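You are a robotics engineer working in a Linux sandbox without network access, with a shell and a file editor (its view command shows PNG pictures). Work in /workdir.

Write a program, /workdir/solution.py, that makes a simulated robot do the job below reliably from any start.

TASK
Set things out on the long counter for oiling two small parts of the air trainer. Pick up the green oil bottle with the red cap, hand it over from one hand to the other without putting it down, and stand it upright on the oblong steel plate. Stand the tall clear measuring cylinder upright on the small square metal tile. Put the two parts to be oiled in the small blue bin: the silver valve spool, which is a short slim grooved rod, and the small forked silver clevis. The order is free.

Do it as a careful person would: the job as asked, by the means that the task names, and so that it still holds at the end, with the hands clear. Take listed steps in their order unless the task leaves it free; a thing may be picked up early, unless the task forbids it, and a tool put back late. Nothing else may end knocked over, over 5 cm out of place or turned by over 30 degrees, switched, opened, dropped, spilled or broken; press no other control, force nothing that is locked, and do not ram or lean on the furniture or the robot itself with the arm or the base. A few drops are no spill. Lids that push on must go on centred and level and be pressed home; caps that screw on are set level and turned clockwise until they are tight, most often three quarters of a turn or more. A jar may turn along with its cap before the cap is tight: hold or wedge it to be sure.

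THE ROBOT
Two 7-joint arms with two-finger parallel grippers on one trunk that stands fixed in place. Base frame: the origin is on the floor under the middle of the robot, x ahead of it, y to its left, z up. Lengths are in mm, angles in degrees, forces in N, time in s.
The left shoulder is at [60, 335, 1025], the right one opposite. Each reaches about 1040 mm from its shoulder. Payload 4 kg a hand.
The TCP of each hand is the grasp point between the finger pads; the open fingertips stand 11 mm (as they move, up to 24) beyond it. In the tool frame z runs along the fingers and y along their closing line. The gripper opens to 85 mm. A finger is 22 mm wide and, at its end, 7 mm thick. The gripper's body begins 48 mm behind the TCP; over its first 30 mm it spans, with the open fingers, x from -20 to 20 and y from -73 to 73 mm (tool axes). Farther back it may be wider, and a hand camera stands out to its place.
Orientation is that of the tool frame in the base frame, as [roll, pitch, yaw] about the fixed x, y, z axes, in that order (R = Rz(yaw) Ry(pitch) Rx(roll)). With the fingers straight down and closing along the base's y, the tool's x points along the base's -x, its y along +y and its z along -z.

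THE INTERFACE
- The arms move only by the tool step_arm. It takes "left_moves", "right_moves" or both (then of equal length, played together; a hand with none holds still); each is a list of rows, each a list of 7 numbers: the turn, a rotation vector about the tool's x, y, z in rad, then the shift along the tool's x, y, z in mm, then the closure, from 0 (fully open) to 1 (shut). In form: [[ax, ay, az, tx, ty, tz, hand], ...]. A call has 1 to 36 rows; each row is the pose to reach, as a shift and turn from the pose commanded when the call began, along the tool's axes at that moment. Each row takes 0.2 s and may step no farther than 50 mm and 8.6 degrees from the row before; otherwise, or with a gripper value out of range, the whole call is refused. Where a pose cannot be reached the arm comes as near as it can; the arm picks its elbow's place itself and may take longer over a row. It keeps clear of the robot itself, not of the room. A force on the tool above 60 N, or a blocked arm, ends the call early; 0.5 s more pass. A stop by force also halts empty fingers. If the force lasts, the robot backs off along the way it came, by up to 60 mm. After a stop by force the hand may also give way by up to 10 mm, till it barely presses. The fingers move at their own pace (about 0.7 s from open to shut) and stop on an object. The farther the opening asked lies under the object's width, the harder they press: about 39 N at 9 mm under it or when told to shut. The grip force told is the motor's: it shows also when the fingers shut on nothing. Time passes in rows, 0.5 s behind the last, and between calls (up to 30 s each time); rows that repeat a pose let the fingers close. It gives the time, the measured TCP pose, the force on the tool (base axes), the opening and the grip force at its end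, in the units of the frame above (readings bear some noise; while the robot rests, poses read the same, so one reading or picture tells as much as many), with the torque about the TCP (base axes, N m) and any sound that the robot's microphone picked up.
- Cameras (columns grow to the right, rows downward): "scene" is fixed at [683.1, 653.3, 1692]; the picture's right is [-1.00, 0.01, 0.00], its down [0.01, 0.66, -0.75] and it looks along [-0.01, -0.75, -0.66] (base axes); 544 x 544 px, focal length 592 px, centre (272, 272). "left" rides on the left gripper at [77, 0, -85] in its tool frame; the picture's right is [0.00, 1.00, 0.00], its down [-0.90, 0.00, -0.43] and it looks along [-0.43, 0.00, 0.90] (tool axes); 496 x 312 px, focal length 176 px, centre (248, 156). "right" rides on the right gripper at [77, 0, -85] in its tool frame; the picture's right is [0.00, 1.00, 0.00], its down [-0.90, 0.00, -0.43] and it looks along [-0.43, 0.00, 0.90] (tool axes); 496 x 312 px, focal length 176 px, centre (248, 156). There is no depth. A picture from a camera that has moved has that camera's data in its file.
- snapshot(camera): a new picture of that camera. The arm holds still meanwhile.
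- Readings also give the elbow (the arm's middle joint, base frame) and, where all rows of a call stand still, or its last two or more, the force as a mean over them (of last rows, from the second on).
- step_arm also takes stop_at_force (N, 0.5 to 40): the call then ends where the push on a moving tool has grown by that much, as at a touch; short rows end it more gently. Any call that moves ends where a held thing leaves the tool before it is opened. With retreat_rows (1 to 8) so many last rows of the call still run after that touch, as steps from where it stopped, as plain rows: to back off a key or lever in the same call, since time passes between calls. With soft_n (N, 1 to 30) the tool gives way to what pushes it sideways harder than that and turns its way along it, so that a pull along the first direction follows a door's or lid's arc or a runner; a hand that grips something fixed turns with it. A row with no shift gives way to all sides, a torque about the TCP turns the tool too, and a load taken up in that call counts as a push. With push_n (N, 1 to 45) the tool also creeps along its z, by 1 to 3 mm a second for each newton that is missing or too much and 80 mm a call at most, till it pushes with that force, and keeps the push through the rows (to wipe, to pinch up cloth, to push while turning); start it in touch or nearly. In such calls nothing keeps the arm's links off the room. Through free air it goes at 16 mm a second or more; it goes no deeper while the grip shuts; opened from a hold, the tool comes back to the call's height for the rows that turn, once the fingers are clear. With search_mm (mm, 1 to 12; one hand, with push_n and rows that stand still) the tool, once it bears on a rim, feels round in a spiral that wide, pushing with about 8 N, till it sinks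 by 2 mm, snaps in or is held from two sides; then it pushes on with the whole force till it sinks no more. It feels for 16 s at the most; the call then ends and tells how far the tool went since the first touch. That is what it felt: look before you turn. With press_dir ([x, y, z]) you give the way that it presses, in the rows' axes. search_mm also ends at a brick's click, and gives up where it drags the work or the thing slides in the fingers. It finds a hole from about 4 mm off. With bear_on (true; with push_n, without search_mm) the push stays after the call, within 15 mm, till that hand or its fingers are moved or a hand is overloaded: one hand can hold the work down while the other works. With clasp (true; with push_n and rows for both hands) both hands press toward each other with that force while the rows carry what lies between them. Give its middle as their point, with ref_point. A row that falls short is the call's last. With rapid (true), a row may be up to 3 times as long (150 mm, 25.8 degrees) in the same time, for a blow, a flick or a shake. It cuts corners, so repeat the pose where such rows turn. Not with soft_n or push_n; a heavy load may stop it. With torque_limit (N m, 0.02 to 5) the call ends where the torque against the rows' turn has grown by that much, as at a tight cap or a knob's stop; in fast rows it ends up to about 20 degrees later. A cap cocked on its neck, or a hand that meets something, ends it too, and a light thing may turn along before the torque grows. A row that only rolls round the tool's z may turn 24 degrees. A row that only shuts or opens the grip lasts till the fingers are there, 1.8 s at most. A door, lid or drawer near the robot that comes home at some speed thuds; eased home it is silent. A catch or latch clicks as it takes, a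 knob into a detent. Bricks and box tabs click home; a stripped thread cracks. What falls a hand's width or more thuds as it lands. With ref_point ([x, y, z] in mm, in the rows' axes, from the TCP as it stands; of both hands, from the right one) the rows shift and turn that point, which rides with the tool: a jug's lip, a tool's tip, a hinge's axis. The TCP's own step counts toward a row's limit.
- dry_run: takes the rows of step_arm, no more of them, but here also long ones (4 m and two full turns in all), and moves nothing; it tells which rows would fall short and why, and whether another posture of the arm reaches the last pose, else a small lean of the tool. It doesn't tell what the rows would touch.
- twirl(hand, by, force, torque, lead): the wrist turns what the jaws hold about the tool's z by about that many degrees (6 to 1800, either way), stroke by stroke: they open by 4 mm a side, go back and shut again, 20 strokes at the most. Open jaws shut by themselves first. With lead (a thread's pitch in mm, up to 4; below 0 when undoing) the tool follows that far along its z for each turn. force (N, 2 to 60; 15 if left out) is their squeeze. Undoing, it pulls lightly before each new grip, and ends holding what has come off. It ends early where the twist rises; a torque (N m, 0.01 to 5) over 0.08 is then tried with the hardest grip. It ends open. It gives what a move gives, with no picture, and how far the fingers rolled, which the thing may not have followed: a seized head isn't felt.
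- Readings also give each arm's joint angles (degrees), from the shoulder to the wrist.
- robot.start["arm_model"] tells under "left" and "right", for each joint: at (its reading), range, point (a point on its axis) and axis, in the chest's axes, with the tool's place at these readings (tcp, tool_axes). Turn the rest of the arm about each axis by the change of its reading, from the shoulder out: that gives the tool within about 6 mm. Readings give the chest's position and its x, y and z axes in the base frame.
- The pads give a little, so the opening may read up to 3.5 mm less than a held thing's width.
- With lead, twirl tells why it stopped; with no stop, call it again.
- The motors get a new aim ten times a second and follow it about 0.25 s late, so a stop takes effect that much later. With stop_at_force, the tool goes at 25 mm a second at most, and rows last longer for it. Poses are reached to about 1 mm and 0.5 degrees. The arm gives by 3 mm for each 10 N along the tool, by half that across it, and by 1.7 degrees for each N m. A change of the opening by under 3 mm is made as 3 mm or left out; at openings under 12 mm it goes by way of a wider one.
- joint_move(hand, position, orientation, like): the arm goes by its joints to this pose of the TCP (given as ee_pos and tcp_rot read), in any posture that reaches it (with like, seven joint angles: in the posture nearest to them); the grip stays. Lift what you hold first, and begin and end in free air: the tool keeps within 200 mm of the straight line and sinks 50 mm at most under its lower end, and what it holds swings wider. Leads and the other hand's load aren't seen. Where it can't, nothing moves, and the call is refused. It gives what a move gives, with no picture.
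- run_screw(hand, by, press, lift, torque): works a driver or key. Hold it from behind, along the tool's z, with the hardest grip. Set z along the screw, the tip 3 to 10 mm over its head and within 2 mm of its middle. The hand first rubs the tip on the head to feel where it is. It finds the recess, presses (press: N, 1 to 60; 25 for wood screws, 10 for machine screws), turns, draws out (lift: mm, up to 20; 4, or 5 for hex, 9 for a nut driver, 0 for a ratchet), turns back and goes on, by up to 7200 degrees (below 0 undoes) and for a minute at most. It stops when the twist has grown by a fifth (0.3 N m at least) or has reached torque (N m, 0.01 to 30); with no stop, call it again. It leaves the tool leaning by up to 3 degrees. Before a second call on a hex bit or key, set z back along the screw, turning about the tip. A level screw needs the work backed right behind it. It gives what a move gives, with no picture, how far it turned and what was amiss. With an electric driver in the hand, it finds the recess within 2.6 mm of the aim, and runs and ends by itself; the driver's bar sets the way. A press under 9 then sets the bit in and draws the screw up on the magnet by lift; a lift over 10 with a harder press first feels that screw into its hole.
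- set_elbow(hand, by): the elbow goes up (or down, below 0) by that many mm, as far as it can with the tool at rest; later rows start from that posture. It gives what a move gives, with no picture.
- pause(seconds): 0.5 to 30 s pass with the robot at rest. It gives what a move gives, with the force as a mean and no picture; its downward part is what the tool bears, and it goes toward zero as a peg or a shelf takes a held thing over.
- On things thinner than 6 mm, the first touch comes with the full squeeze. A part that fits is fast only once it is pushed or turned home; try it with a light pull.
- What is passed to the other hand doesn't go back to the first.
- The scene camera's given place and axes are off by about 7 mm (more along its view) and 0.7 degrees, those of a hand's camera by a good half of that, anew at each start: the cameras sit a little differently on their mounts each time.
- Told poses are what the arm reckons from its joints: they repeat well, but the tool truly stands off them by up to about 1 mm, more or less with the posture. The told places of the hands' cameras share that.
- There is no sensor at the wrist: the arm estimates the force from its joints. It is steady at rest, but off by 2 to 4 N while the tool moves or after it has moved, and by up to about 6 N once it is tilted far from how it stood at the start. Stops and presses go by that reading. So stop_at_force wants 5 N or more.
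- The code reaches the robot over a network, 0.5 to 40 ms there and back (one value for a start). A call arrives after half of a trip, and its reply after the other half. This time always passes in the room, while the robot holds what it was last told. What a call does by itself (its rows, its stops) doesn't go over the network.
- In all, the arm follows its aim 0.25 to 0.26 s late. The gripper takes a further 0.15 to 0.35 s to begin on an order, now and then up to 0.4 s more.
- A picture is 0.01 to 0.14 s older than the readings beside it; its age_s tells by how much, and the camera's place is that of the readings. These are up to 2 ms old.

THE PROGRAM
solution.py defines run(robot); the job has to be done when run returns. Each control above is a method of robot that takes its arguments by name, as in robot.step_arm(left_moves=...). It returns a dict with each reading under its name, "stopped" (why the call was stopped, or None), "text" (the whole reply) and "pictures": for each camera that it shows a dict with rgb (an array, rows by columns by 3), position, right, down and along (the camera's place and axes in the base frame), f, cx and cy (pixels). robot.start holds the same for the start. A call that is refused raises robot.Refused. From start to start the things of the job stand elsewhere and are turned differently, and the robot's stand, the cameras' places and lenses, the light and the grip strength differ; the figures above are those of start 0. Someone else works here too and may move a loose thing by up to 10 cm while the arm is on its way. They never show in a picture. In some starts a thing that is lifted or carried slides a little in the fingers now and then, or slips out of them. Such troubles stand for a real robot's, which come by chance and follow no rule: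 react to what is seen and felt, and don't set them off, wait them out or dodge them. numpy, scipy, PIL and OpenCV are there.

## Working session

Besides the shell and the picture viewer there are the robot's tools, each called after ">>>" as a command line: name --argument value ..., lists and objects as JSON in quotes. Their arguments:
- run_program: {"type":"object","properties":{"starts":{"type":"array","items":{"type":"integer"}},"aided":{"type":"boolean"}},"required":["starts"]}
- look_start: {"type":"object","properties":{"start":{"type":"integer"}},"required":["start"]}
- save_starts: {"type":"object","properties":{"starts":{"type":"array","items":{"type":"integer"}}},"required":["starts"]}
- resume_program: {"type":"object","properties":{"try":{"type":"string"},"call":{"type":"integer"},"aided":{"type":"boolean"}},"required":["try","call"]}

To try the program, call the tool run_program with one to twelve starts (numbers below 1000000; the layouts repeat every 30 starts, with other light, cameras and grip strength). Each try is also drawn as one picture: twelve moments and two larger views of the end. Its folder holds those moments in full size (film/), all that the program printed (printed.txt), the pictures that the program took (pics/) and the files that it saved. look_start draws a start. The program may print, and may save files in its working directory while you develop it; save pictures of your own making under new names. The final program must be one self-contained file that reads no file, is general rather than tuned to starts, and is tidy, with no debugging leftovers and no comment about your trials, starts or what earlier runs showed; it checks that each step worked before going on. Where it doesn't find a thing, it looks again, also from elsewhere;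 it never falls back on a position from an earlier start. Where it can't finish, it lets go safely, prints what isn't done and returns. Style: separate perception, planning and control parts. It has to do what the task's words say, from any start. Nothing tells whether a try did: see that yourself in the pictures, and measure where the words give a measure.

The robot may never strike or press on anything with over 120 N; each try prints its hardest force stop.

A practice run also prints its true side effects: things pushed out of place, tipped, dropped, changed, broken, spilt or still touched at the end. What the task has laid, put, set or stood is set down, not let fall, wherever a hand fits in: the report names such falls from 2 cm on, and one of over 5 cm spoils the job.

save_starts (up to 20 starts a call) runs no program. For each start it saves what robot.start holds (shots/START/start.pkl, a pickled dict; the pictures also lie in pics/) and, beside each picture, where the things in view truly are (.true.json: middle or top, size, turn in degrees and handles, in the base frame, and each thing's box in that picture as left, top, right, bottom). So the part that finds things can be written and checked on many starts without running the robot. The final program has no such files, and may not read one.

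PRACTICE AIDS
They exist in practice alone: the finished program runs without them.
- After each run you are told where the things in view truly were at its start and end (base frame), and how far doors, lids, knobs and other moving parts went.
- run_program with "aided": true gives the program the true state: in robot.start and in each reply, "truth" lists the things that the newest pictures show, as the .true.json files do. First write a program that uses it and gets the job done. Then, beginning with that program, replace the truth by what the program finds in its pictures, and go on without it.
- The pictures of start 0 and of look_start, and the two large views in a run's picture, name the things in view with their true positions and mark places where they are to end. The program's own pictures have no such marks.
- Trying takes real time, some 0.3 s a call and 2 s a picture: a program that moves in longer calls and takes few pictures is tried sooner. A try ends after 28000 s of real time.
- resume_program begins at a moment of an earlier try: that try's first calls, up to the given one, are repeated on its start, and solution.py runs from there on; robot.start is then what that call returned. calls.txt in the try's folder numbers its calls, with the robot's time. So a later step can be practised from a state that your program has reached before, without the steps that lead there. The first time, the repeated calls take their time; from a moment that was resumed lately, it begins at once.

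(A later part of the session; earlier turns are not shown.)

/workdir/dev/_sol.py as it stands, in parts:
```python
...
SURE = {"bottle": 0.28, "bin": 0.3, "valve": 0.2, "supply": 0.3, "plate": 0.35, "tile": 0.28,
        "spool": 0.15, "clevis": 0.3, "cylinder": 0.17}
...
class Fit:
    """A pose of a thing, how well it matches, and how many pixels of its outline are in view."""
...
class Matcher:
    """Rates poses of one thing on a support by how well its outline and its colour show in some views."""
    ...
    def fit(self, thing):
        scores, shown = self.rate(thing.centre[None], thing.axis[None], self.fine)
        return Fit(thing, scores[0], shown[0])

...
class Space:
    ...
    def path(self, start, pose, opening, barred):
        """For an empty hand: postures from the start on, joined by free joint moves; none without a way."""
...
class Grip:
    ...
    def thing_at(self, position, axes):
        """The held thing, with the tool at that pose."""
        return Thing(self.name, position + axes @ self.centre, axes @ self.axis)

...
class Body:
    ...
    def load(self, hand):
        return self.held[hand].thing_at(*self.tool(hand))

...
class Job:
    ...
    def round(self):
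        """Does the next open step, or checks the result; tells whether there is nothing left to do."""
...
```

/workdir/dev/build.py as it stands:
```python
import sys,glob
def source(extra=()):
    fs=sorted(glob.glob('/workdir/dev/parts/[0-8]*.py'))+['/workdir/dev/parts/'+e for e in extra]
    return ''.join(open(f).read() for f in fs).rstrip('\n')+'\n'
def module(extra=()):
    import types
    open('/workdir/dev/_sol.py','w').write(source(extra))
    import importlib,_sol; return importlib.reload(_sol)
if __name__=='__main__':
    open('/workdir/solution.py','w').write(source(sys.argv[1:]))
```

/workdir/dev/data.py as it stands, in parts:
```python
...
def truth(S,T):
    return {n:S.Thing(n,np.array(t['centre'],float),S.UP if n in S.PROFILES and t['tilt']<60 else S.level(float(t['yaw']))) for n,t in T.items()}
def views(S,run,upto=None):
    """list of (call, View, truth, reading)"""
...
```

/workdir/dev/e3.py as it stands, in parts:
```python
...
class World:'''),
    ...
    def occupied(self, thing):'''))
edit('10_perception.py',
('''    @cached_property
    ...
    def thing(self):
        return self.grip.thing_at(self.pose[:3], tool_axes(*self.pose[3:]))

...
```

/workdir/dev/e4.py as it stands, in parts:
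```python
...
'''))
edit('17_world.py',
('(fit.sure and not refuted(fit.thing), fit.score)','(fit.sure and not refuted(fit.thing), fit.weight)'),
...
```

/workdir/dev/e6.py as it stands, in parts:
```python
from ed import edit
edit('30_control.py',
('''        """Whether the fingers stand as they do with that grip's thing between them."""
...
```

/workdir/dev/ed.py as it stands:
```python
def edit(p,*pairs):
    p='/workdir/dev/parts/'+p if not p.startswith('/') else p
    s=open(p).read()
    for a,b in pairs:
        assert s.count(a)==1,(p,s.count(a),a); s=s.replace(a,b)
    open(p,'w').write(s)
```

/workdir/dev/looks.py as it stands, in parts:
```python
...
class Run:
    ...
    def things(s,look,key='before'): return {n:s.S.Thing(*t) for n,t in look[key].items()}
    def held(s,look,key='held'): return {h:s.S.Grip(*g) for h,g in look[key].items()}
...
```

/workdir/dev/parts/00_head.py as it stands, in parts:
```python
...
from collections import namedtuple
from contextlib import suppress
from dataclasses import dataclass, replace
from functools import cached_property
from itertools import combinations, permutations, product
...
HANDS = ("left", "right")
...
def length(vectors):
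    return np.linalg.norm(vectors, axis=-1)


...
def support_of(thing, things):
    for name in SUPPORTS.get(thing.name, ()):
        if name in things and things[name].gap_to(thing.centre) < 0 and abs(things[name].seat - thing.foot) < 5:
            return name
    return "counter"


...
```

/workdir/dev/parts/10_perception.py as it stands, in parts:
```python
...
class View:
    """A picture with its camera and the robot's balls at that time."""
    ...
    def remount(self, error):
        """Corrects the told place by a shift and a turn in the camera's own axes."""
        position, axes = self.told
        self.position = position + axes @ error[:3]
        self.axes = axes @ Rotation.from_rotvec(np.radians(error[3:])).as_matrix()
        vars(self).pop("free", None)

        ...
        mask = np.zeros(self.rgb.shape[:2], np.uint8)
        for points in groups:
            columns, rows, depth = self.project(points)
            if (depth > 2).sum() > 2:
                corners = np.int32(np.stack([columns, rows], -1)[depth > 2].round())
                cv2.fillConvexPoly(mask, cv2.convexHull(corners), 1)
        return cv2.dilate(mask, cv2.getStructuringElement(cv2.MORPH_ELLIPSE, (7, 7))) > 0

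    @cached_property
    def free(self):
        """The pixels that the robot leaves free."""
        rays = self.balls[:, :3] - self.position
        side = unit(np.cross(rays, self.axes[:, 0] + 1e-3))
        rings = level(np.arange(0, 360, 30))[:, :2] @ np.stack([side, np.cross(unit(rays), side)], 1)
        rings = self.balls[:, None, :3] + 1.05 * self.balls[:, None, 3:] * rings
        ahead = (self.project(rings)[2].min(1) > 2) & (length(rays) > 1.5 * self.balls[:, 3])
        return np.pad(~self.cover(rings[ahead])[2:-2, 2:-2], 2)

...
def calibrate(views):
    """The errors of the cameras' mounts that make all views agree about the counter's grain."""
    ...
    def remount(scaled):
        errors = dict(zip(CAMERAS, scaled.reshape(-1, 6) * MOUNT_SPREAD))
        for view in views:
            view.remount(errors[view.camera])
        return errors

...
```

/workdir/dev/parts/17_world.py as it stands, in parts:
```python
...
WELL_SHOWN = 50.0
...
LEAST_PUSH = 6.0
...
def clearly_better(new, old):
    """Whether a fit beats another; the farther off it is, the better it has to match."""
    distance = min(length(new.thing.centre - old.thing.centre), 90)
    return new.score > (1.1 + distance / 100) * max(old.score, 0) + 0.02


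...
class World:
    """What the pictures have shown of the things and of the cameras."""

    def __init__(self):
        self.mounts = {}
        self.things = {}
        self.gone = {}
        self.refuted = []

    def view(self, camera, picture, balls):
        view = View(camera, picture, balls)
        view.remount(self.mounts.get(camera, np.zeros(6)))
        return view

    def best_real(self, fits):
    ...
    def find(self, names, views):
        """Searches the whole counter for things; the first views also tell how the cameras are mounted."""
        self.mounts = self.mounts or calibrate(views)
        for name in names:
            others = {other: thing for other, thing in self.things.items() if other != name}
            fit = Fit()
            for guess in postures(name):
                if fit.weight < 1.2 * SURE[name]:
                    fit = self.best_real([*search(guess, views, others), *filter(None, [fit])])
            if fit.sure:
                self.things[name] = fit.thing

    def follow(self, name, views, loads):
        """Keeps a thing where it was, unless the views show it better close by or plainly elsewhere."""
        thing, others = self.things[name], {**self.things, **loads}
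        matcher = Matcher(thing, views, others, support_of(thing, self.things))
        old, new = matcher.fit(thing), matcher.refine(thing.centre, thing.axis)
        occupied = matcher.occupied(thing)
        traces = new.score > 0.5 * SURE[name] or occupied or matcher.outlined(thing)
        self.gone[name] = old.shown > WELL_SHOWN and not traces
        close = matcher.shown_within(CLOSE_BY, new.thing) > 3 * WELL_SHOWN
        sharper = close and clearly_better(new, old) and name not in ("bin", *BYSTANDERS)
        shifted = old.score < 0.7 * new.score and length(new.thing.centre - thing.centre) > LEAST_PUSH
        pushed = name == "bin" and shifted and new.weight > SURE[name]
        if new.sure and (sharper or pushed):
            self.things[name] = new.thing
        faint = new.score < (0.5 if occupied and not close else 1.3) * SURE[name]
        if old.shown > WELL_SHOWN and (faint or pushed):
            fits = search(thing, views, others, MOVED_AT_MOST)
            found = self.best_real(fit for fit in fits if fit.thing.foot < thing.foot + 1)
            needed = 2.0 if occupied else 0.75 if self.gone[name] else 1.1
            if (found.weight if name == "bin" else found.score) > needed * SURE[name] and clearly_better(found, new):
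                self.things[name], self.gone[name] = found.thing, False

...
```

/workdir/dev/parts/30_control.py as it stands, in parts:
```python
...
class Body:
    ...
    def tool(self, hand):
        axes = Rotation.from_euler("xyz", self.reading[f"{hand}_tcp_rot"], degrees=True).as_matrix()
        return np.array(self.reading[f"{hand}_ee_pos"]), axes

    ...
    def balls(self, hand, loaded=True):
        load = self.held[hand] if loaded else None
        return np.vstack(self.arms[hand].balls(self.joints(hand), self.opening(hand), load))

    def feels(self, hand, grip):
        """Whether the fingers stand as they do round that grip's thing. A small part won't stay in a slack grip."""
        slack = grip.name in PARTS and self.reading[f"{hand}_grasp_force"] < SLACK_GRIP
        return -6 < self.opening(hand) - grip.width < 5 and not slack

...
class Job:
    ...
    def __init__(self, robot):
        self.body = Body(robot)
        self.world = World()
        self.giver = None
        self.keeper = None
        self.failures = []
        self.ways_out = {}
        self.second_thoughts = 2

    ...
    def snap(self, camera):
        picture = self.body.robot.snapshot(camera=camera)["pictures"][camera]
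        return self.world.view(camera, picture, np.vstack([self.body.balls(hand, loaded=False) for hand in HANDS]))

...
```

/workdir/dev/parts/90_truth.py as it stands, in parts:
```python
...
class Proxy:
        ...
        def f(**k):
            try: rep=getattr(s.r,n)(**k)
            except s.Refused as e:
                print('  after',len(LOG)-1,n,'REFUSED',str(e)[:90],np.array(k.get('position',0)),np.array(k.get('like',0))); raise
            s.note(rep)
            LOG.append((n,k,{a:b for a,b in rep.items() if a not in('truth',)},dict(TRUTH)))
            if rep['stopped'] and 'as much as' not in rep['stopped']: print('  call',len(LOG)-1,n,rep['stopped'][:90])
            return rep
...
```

View /workdir/dev/m0.png

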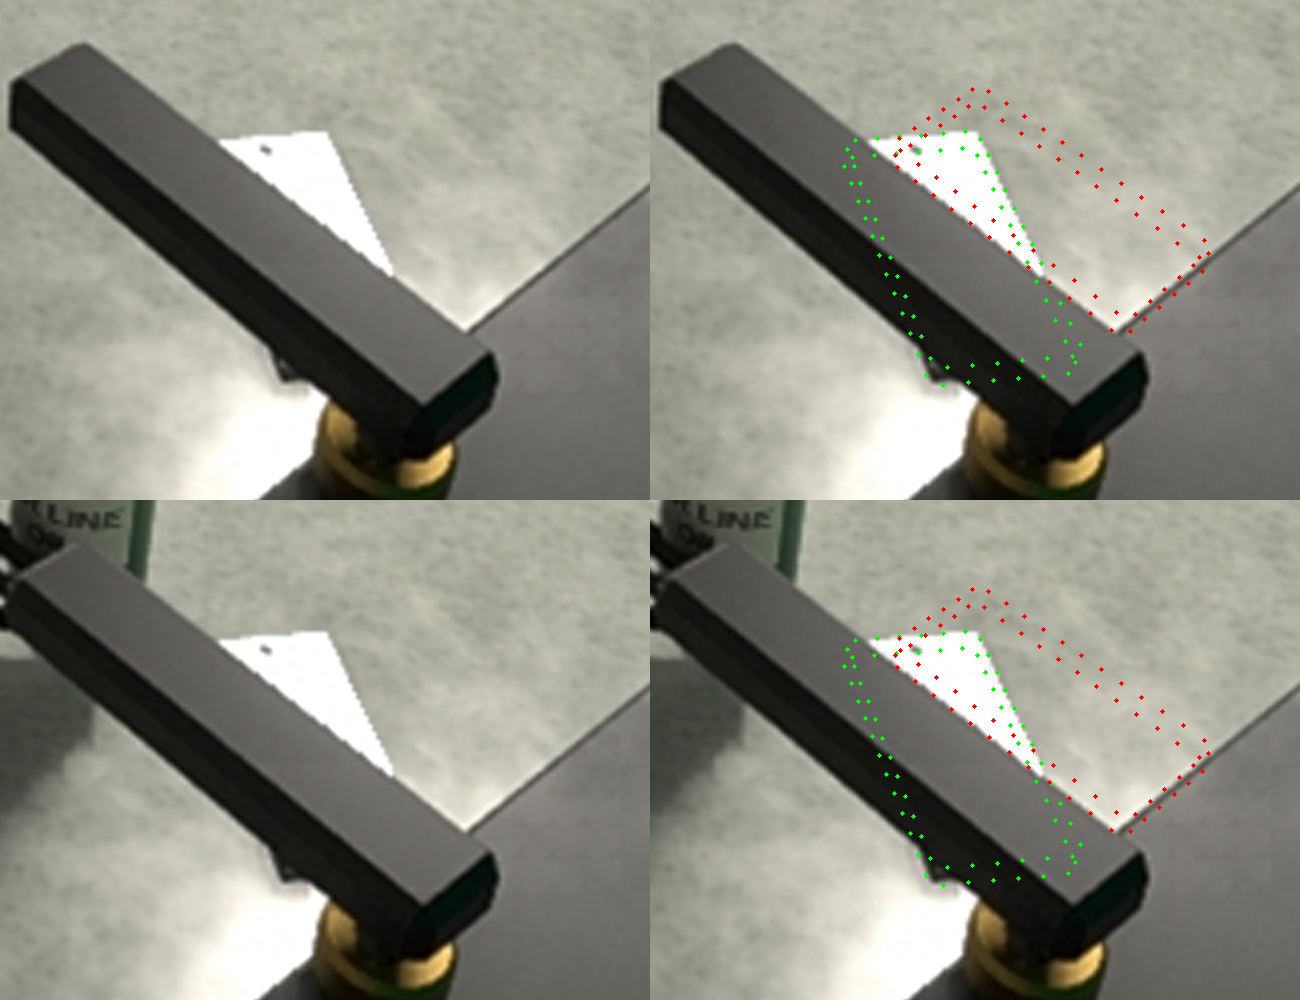

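```bash
cd /workdir/dev; export OMP_NUM_THREADS=1 OPENBLAS_NUM_THREADS=1; nproc; cat > t_moves.py <<'E'
import glob,pickle,os,numpy as np,sys
from multiprocessing import Pool
def one(d):
    if not os.path.exists(d+'/looks.pkl'): return []
    L=pickle.load(open(d+'/log.pkl','rb')); K=pickle.load(open(d+'/looks.pkl','rb')); out=[]
    for l in K:
        T=L[l['call']-1][3]
        for n,t in l['after'].items():
            if n in l['before'] and np.linalg.norm(t[1]-l['before'][n][1])>9 and n in T:
                out.append((os.path.basename(d),l['call']-1,n,round(np.linalg.norm(t[1]-l['before'][n][1])),round(np.linalg.norm(t[1]-T[n]['centre'])),round(np.linalg.norm(l['before'][n][1]-T[n]['centre']))))
    return out
if __name__=='__main__':
    ds=[d for d in sorted(glob.glob('/workdir/runs/0*')) if os.path.basename(d)>='020' and 'start115' not in d]
    with Pool(2) as p: R=sum(p.map(one,ds,1),[])
    print(sum(os.path.exists(d+'/looks.pkl') for d in ds),'runs')
    pickle.dump(R,open('/tmp/moves.pkl','wb'))
    for n in sorted({r[2] for r in R}):
        print(n,'true:',[(r[0][:3]+r[0][9:],r[1],r[3]) for r in R if r[2]==n and r[4]<8],'\n   false:',[(r[0][:3]+r[0][9:],*r[1:2],*r[3:]) for r in R if r[2]==n and r[4]>=8])
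E
timeout 570 python3 t_moves.py
```

```text
1
96 runs
bin true: [('02168', 306, 33), ('02279', 248, 12), ('02279', 270, 13), ('02479', 15, 11), ('026100', 79, 16), ('026100', 296, 12), ('027112', 110, 14), ('027113', 263, 10), ('029122', 275, 11)] 
   false: [('027112', 94, 15, 16, 2), ('027113', 226, 12, 14, 2), ('029122', 94, 12, 11, 1)]
bottle true: [('025107', 53, 14), ('027117', 113, 9)] 
   false: []
clevis true: [('02045', 126, 19), ('02047', 157, 54), ('02060', 200, 80), ('02063', 197, 74), ('02168', 286, 11), ('02168', 290, 12), ('02274', 254, 53), ('02275', 213, 9), ('02276', 188, 77), ('02279', 217, 52), ('02391', 176, 59), ('02396', 208, 96), ('025105', 209, 17), ('025107', 239, 87), ('026100', 296, 10), ('027114', 178, 68), ('027117', 220, 55), ('029124', 190, 58), ('029129', 30, 90), ('030133', 207, 81), ('030135', 206, 11), ('030176', 83, 57)] 
   false: [('027110', 190, 100, 188, 94)]
plate true: [('033219', 175, 60)] 
   false: [('033219', 22, 60, 60, 1), ('033219', 196, 60, 60, 1)]
spool true: [('02045', 296, 20), ('02060', 343, 22), ('02165', 653, 18), ('02272', 315, 10), ('02278', 310, 10), ('025105', 280, 28), ('025106', 302, 9), ('025108', 306, 15), ('027111', 336, 19), ('028148', 310, 12), ('030135', 277, 27), ('030137', 264, 53)] 
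   false: []
supply true: [] 
   false: [('030136', 199, 11, 9, 4)]
tile true: [('025101', 60, 27)] 
   false: []
valve true: [('02396', 90, 9)] 
   false: []
```

```bash
cd /workdir/dev; export OMP_NUM_THREADS=1 OPENBLAS_NUM_THREADS=1; cp -r parts parts_ctx9; python3 - <<'E'
from ed import edit
edit('00_head.py',("from contextlib import suppress\n","from contextlib import suppress\nfrom copy import copy\n"))
edit('10_perception.py',('''    @cached_property
    def grey(self):''','''    def masked_like(self, other):
        """This view without the pixels that the robot covers in another of the same camera."""
        view = copy(self)
        view.free = self.free & other.free
        return view

    @cached_property
    def grey(self):'''))
edit('17_world.py',
('''    """What the pictures have shown of the things and of the cameras."""

    def __init__(self):
        self.mounts = {}
        self.things = {}
''','''    """What the pictures have shown of the things and of the cameras; the backdrop is the start's scene view."""

    def __init__(self, backdrop):
        self.backdrop = backdrop
        self.mounts = {}
        self.things = {}
        self.first_places = {}
'''),
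('''        self.mounts = self.mounts or calibrate(views)
''','''        self.mounts = self.mounts or calibrate(views)
        self.backdrop.remount(self.mounts["scene"])
'''),
('''                self.things[name] = fit.thing

''','''                self.things[name] = fit.thing
                self.first_places.setdefault(name, fit.thing.centre)

    def fit_at_start(self, thing, views, others):
        """A pose's fit in the backdrop, if that has it in view and the hands' cameras now show less than the scene's."""
        scene, *hands = views
        then, now, by_hands = (Matcher(thing, some, others, support_of(thing, self.things)).fit(thing)
                               for some in ([self.backdrop.masked_like(scene)], [scene], hands))
        return then if by_hands.shown < now.shown < 1.4 * then.shown else Fit()

    def screened(self, thing, views, others):
        """Whether a thing was just as hard to see when it stood there at the start: something may hide it."""
        unmoved = length(thing.centre - self.first_places[thing.name]) < 2 * LEAST_PUSH
        then = unmoved and self.fit_at_start(thing, views, others)
        return bool(then) and not then.sure

    def look_alike(self, fit, views, others):
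        """Whether a fit's pose matched about as well at the start, so that nothing has come there."""
        return self.fit_at_start(fit.thing, views, others).score > 0.75 * fit.score

'''),
('''old.shown > WELL_SHOWN and not traces
''','''old.shown > WELL_SHOWN and not traces and not self.screened(thing, views, others)
'''),
('''            if (found.weight if name == "bin" else found.score) > needed * SURE[name] and clearly_better(found, new):
''','''            plain = (found.weight if name == "bin" else found.score) > needed * SURE[name]
            if plain and clearly_better(found, new) and not self.look_alike(found, views, others):
'''))
edit('30_control.py',
('''        self.world = World()
''','''        self.world = World(View("scene", robot.start["pictures"]["scene"], self.body.silhouette()))
'''),
('''self.world.view(camera, picture, np.vstack([self.body.balls(hand, loaded=False) for hand in HANDS]))''','''self.world.view(camera, picture, self.body.silhouette())'''),
('''    def feels(self, hand, grip):''','''    def silhouette(self):
        """The balls of both arms without their loads."""
        return np.vstack([self.balls(hand, loaded=False) for hand in HANDS])

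    def feels(self, hand, grip):'''))
E
cat > t_backdrop.py <<'E'
"""replays logged looks with the logged beliefs; reports where the new gates change a decision"""
import build,looks,sys,glob,os,pickle,numpy as np
S=build.module(); np.set_printoptions(precision=1,suppress=True,linewidth=200)
def world(R):
    W=S.World(S.View('scene',R.L[0][2]['pictures']['scene'],np.vstack([R.balls(0,h) for h in S.HANDS]))); W.mounts=R.mounts; W.backdrop.remount(R.mounts['scene'])
    for l in R.looks:
        for n,t in l['before'].items(): W.first_places.setdefault(n,t[1])
    return W
def one(run,only=None):
    R=looks.Run(S,run); W=world(R); said=[]
    sc,la,fs=W.screened,W.look_alike,W.fit_at_start
    def screened(t,v,o):
        r=sc(t,v,o); said.append(('screened',r,round(float(fs(t,v,o).score),2))); return r
    def look_alike(f,v,o):
        r=la(f,v,o); said.append(('alike',bool(r),round(float(f.score),2),round(float(fs(f.thing,v,o).score),2))); return r
    W.screened,W.look_alike=screened,look_alike
    for l in R.looks:
        call=l['call']-1
        for n in l['before']:
            if only and (call,n) not in only and (None,n) not in only: continue
            V=R.views(l); W.things=R.things(l); loads={g.name:g.thing_at(*R.tool(call,h)) for h,g in R.held(l,'held_after').items()}
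            T=R.truth(call,9999)
            if only and (None,n) in only: W.things[n]=R.things(R.looks[0])[n]
            said.clear(); W.follow(n,V,loads)
            if said or (only and (call,n) in only): print(run,call,n,'off truth %.0f'%S.length(W.things[n].centre-T[n].centre) if n in T else '', 'off log %.0f'%S.length(W.things[n].centre-l['after'][n][1]),'gone' if W.gone[n] else '',*said,flush=True)
if __name__=='__main__':
    if sys.argv[1]=='moves':
        M=pickle.load(open('/tmp/moves.pkl','rb'))
        for run in sorted({m[0] for m in M}):
            if run[:3]!='033': one(run,{(m[1],m[2]) for m in M if m[0]==run})
    else: one('033_start219',{(None,'plate')})
E
python3 t_backdrop.py 219 | awk 'NR<4 || $2>180' | head -40; timeout 500 python3 t_backdrop.py moves
```

```text
033_start219 22 plate off truth 1 off log 60  ('alike', True, 0.46, 0.46)
033_start219 26 plate off truth 1 off log 60  ('alike', True, 0.45, 0.46)
033_start219 30 plate off truth 1 off log 60  ('alike', True, 0.46, 0.46)
033_start219 196 plate off truth 1 off log 60  ('alike', True, 0.46, 0.46)
033_start219 200 plate off truth 1 off log 60  ('alike', True, 0.48, 0.48)
033_start219 204 plate off truth 1 off log 60  ('screened', True, 0.15) ('alike', True, 0.45, 0.44)
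033_start219 208 plate off truth 1 off log 60  ('screened', True, 0.2) ('alike', True, 0.41, 0.45)
033_start219 238 plate off truth 1 off log 60  ('alike', True, 0.47, 0.46)
033_start219 242 plate off truth 1 off log 60  ('alike', True, 0.45, 0.48)
033_start219 246 plate off truth 1 off log 60  ('alike', True, 0.45, 0.48)
033_start219 250 plate off truth 1 off log 60  ('alike', True, 0.45, 0.48)
033_start219 257 plate off truth 1 off log 60  ('alike', True, 0.46, 0.48)
033_start219 261 plate off truth 1 off log 60  ('alike', True, 0.48, 0.46)
033_start219 265 plate off truth 1 off log 60  ('alike', True, 0.45, 0.48)
033_start219 269 plate off truth 1 off log 60  ('alike', True, 0.45, 0.48)
033_start219 273 plate off truth 1 off log 60  ('alike', True, 0.45, 0.48)
033_start219 277 plate off truth 1 off log 60  ('alike', True, 0.45, 0.48)
033_start219 281 plate off truth 1 off log 60  ('alike', True, 0.45, 0.48)
033_start219 285 plate off truth 1 off log 60  ('alike', True, 0.45, 0.48)
033_start219 291 plate off truth 1 off log 60  ('alike', True, 0.41, 0.48)
033_start219 295 plate off truth 1 off log 60  ('alike', True, 0.46, 0.48)
033_start219 316 plate off truth 1 off log 60  ('alike', True, 0.43, 0.45)
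033_start219 336 plate off truth 1 off log 60  ('alike', True, 0.45, 0.48)
020_start45 126 clevis off truth 2 off log 0  ('alike', False, 0.64, 0.0)
020_start45 296 spool off truth 1 off log 0  ('alike', False, 0.34, 0.0)
020_start47 157 clevis off truth 2 off log 0  ('screened', False, 0.0) ('alike', False, 0.55, 0.0)
020_start60 200 clevis off truth 1 off log 0  ('screened', False, 0.0) ('alike', False, 0.65, 0.0)
020_start60 343 spool off truth 1 off log 0  ('alike', False, 0.21, 0.0)
020_start63 197 clevis off truth 2 off log 0  ('screened', False, 0.0) ('alike', False, 0.73, 0.0)
021_start65 653 spool off truth 1 off log 2  ('alike', False, 0.29, 0.0)
021_start68 286 clevis off truth 1 off log 0 
021_start68 290 clevis off truth 3 off log 0 
021_start68 306 bin off truth 2 off log 0  ('alike', False, 0.6, 0.0)
022_start72 315 spool off truth 2 off log 0 
022_start74 254 clevis off truth 2 off log 0  ('screened', False, 0.0) ('alike', False, 0.35, 0.0)
022_start75 213 clevis off truth 1 off log 0 
022_start76 188 clevis off truth 1 off log 0  ('screened', False, 0.0) ('alike', False, 0.35, 0.0)
022_start78 310 spool off truth 6 off log 0 
022_start79 217 clevis off truth 3 off log 0  ('screened', False, 0.0) ('alike', False, 0.45, 0.0)
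022_start79 248 bin off truth 1 off log 0 
022_start79 270 bin off truth 2 off log 0 
023_start91 176 clevis off truth 2 off log 0  ('screened', False, 0.0) ('alike', False, 0.61, 0.0)
023_start96 90 valve off truth 3 off log 9  ('alike', True, 0.36, 0.36)
023_start96 208 clevis off truth 3 off log 0  ('screened', False, 0.0) ('alike', False, 0.57, 0.0)Traceback (most recent call last):
  File "/workdir/dev/t_backdrop.py", line 30, in <module>
    if run[:3]!='033': one(run,{(m[1],m[2]) for m in M if m[0]==run})
                       ~~~^^^^^^^^^^^^^^^^^^^^^^^^^^^^^^^^^^^^^^^^^^^
  File "/workdir/dev/t_backdrop.py", line 10, in one
    R=looks.Run(S,run); W=world(R); said=[]
                          ~~~~~^^^
  File "/workdir/dev/t_backdrop.py", line 5, in world
    W=S.World(S.View('scene',R.L[0][2]['pictures']['scene'],np.vstack([R.balls(0,h) for h in S.HANDS]))); W.mounts=R.mounts; W.backdrop.remount(R.mounts['scene'])
                             ~~~~~~~~~~~~~~~~~~~~~^^^^^^^^^
KeyError: 'scene'
```

```bash
cd /workdir/dev; export OMP_NUM_THREADS=1 OPENBLAS_NUM_THREADS=1; python3 - <<'E'
import pickle,glob,os,t_backdrop as t
M=pickle.load(open('/tmp/moves.pkl','rb'))
for run in sorted({m[0] for m in M}):
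    if '024'<=run[:3]<'033':
        try: t.one(run,{(m[1],m[2]) for m in M if m[0]==run})
        except KeyError as e: print(run,'skipped',e, open(f'/workdir/runs/{run}/calls.txt').readline())
n=0
for f in glob.glob('/workdir/shots/*/start.pkl'):
    assert 'scene' in pickle.load(open(f,'rb'))['pictures']; n+=1
print(n,'saved starts all hold a scene picture')
E
```

```text
024_start79 skipped 'scene' 1 9.5 s joint_move

025_start101 60 tile off truth 3 off log 0  ('screened', False, 0.35) ('alike', False, 0.49, 0.01)
025_start105 209 clevis off truth 1 off log 0  ('alike', False, 0.97, 0.0)
025_start105 280 spool off truth 2 off log 0  ('screened', False, 0.0) ('alike', False, 0.33, 0.0)
025_start106 302 spool off truth 3 off log 0 
025_start107 53 bottle off truth 1 off log 0 
025_start107 239 clevis off truth 1 off log 0  ('screened', False, 0.0) ('alike', False, 0.58, 0.0)
025_start108 306 spool off truth 1 off log 0  ('screened', False, 0.0) ('alike', False, 0.29, 0.0)
026_start100 skipped 'scene' 1 9.6 s joint_move

027_start110 190 clevis off truth 2 off log 187  ('screened', False, 0.0) ('alike', False, 0.32, 0.01)
027_start111 336 spool off truth 2 off log 0  ('screened', False, 0.0) ('alike', False, 0.2, 0.0)
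027_start112 94 bin off truth 2 off log 15 
027_start112 110 bin off truth 2 off log 0 
027_start113 226 bin off truth 2 off log 12 
027_start113 263 bin off truth 8 off log 10 
027_start114 178 clevis off truth 5 off log 0  ('screened', False, 0.0) ('alike', False, 0.47, 0.0)
027_start117 113 bottle off truth 4 off log 0 
027_start117 220 clevis off truth 3 off log 0  ('screened', False, 0.0) ('alike', False, 0.56, 0.0)
028_start148 310 spool off truth 2 off log 0 
029_start122 94 bin off truth 1 off log 12 
029_start122 275 bin off truth 3 off log 0 
029_start124 190 clevis off truth 1 off log 0  ('screened', False, 0.0) ('alike', False, 0.67, 0.0)
029_start129 30 clevis off truth 0 off log 0  ('screened', False, 0.0) ('alike', False, 0.32, 0.0)
030_start133 207 clevis off truth 1 off log 0  ('screened', False, 0.0) ('alike', False, 0.48, 0.0)
030_start135 206 clevis off truth 0 off log 0 
030_start135 277 spool off truth 2 off log 0  ('screened', False, 0.0) ('alike', False, 0.3, 0.0)
030_start136 199 supply off truth 4 off log 11  ('alike', True, 0.49, 0.56)
030_start137 264 spool off truth 3 off log 0  ('screened', False, 0.0) ('alike', False, 0.43, 0.0)
030_start176 83 clevis off truth 1 off log 0  ('screened', False, 0.0) ('alike', False, 0.62, 0.0)
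20 saved starts all hold a scene picture
```

```bash
cd /workdir/dev; python3 - <<'E'
from ed import edit
edit('17_world.py',('''"""A pose's fit in the backdrop, if that has it in view and the hands' cameras now show less than the scene's."""''','''"""A pose's fit in the backdrop, if that has it in view and the scene camera has the main say now."""'''))
E
python3 build.py; python3 lint.py; awk 'length>120' ../solution.py | wc -l; wc -l ../solution.py; diff final_v1.py ../solution.py; cp ../solution.py final_v2.py
```

```text
2145 lines
unused def run
long function grasp 39
undefined set()
0 triple blanks
['# The things and the robot', 'SIZES = {  # in the order in which they are looked for, the plainest first', 'PROFILES = {  # (height, radius) of the two vessels', "# Perception: pictures and the cameras' true places", "# Perception: the things' outlines", '# Perception: finding things', 'if self.support == "supply":  # its edges run close round a part and mark it down', '# Perception: keeping track of the things', '# Planning: the arms', "ARM_WEIGHTS = (18.2, 20.4, 11.1)  # the arm's weight as shared out to its elbow, wrist and TCP", '# Planning: free space and paths', "OVER_RIM = 2.0  # a part skims the bin's rim, so that it can't fall far into the bin", "FURNITURE = [(-10, 0, 0, 0, 0, 60, 0, 2000), (1100, -1330, 0, 500, 500, 0, 0, 2000)]  # the trunk, the counter's end", '# Planning: grips and the order of the work', "PART_GRIPS = (  # the fingers' play, shifts, gaps and leeway: roomy grips first, then those for tight places", '# Ways to take and to leave things', '# Whole transfers', '# The order', '# Control: the arms', '# Control: the job', '# Looking', '# Moving', '# Skills', '# The whole']
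0
2144 ../solution.py
9a10
> from copy import copy
256a258,263
>     def masked_like(self, other):
>         """This view without the pixels that the robot covers in another of the same camera."""
>         view = copy(self)
>         view.free = self.free & other.free
>         return view
> 
684c691
<     """What the pictures have shown of the things and of the cameras."""
---
>     """What the pictures have shown of the things and of the cameras; the backdrop is the start's scene view."""
686c693,694
<     def __init__(self):
---
>     def __init__(self, backdrop):
>         self.backdrop = backdrop
688a697
>         self.first_places = {}
706a716
>         self.backdrop.remount(self.mounts["scene"])
714a725,742
>                 self.first_places.setdefault(name, fit.thing.centre)
> 
>     def fit_at_start(self, thing, views, others):
>         """A pose's fit in the backdrop, if that has it in view and the scene camera has the main say now."""
>         scene, *hands = views
>         then, now, by_hands = (Matcher(thing, some, others, support_of(thing, self.things)).fit(thing)
>                                for some in ([self.backdrop.masked_like(scene)], [scene], hands))
>         return then if by_hands.shown < now.shown < 1.4 * then.shown else Fit()
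> 
>     def screened(self, thing, views, others):
>         """Whether a thing was just as hard to see when it stood there at the start: something may hide it."""
>         unmoved = length(thing.centre - self.first_places[thing.name]) < 2 * LEAST_PUSH
>         then = unmoved and self.fit_at_start(thing, views, others)
>         return bool(then) and not then.sure
> 
>     def look_alike(self, fit, views, others):
>         """Whether a fit's pose matched about as well at the start, so that nothing has come there."""
>         return self.fit_at_start(fit.thing, views, others).score > 0.75 * fit.score
723c751
<         self.gone[name] = old.shown > WELL_SHOWN and not traces
---
>         self.gone[name] = old.shown > WELL_SHOWN and not traces and not self.screened(thing, views, others)
735c763,764
<             if (found.weight if name == "bin" else found.score) > needed * SURE[name] and clearly_better(found, new):
---
>             plain = (found.weight if name == "bin" else found.score) > needed * SURE[name]
>             if plain and clearly_better(found, new) and not self.look_alike(found, views, others):
1687a1717,1720
>     def silhouette(self):
>         """The balls of both arms without their loads."""
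>         return np.vstack([self.balls(hand, loaded=False) for hand in HANDS])
> 
1751c1784
<         self.world = World()
---
>         self.world = World(View("scene", robot.start["pictures"]["scene"], self.body.silhouette()))
1769c1802
<         return self.world.view(camera, picture, np.vstack([self.body.balls(hand, loaded=False) for hand in HANDS]))
---
>         return self.world.view(camera, picture, self.body.silhouette())
```

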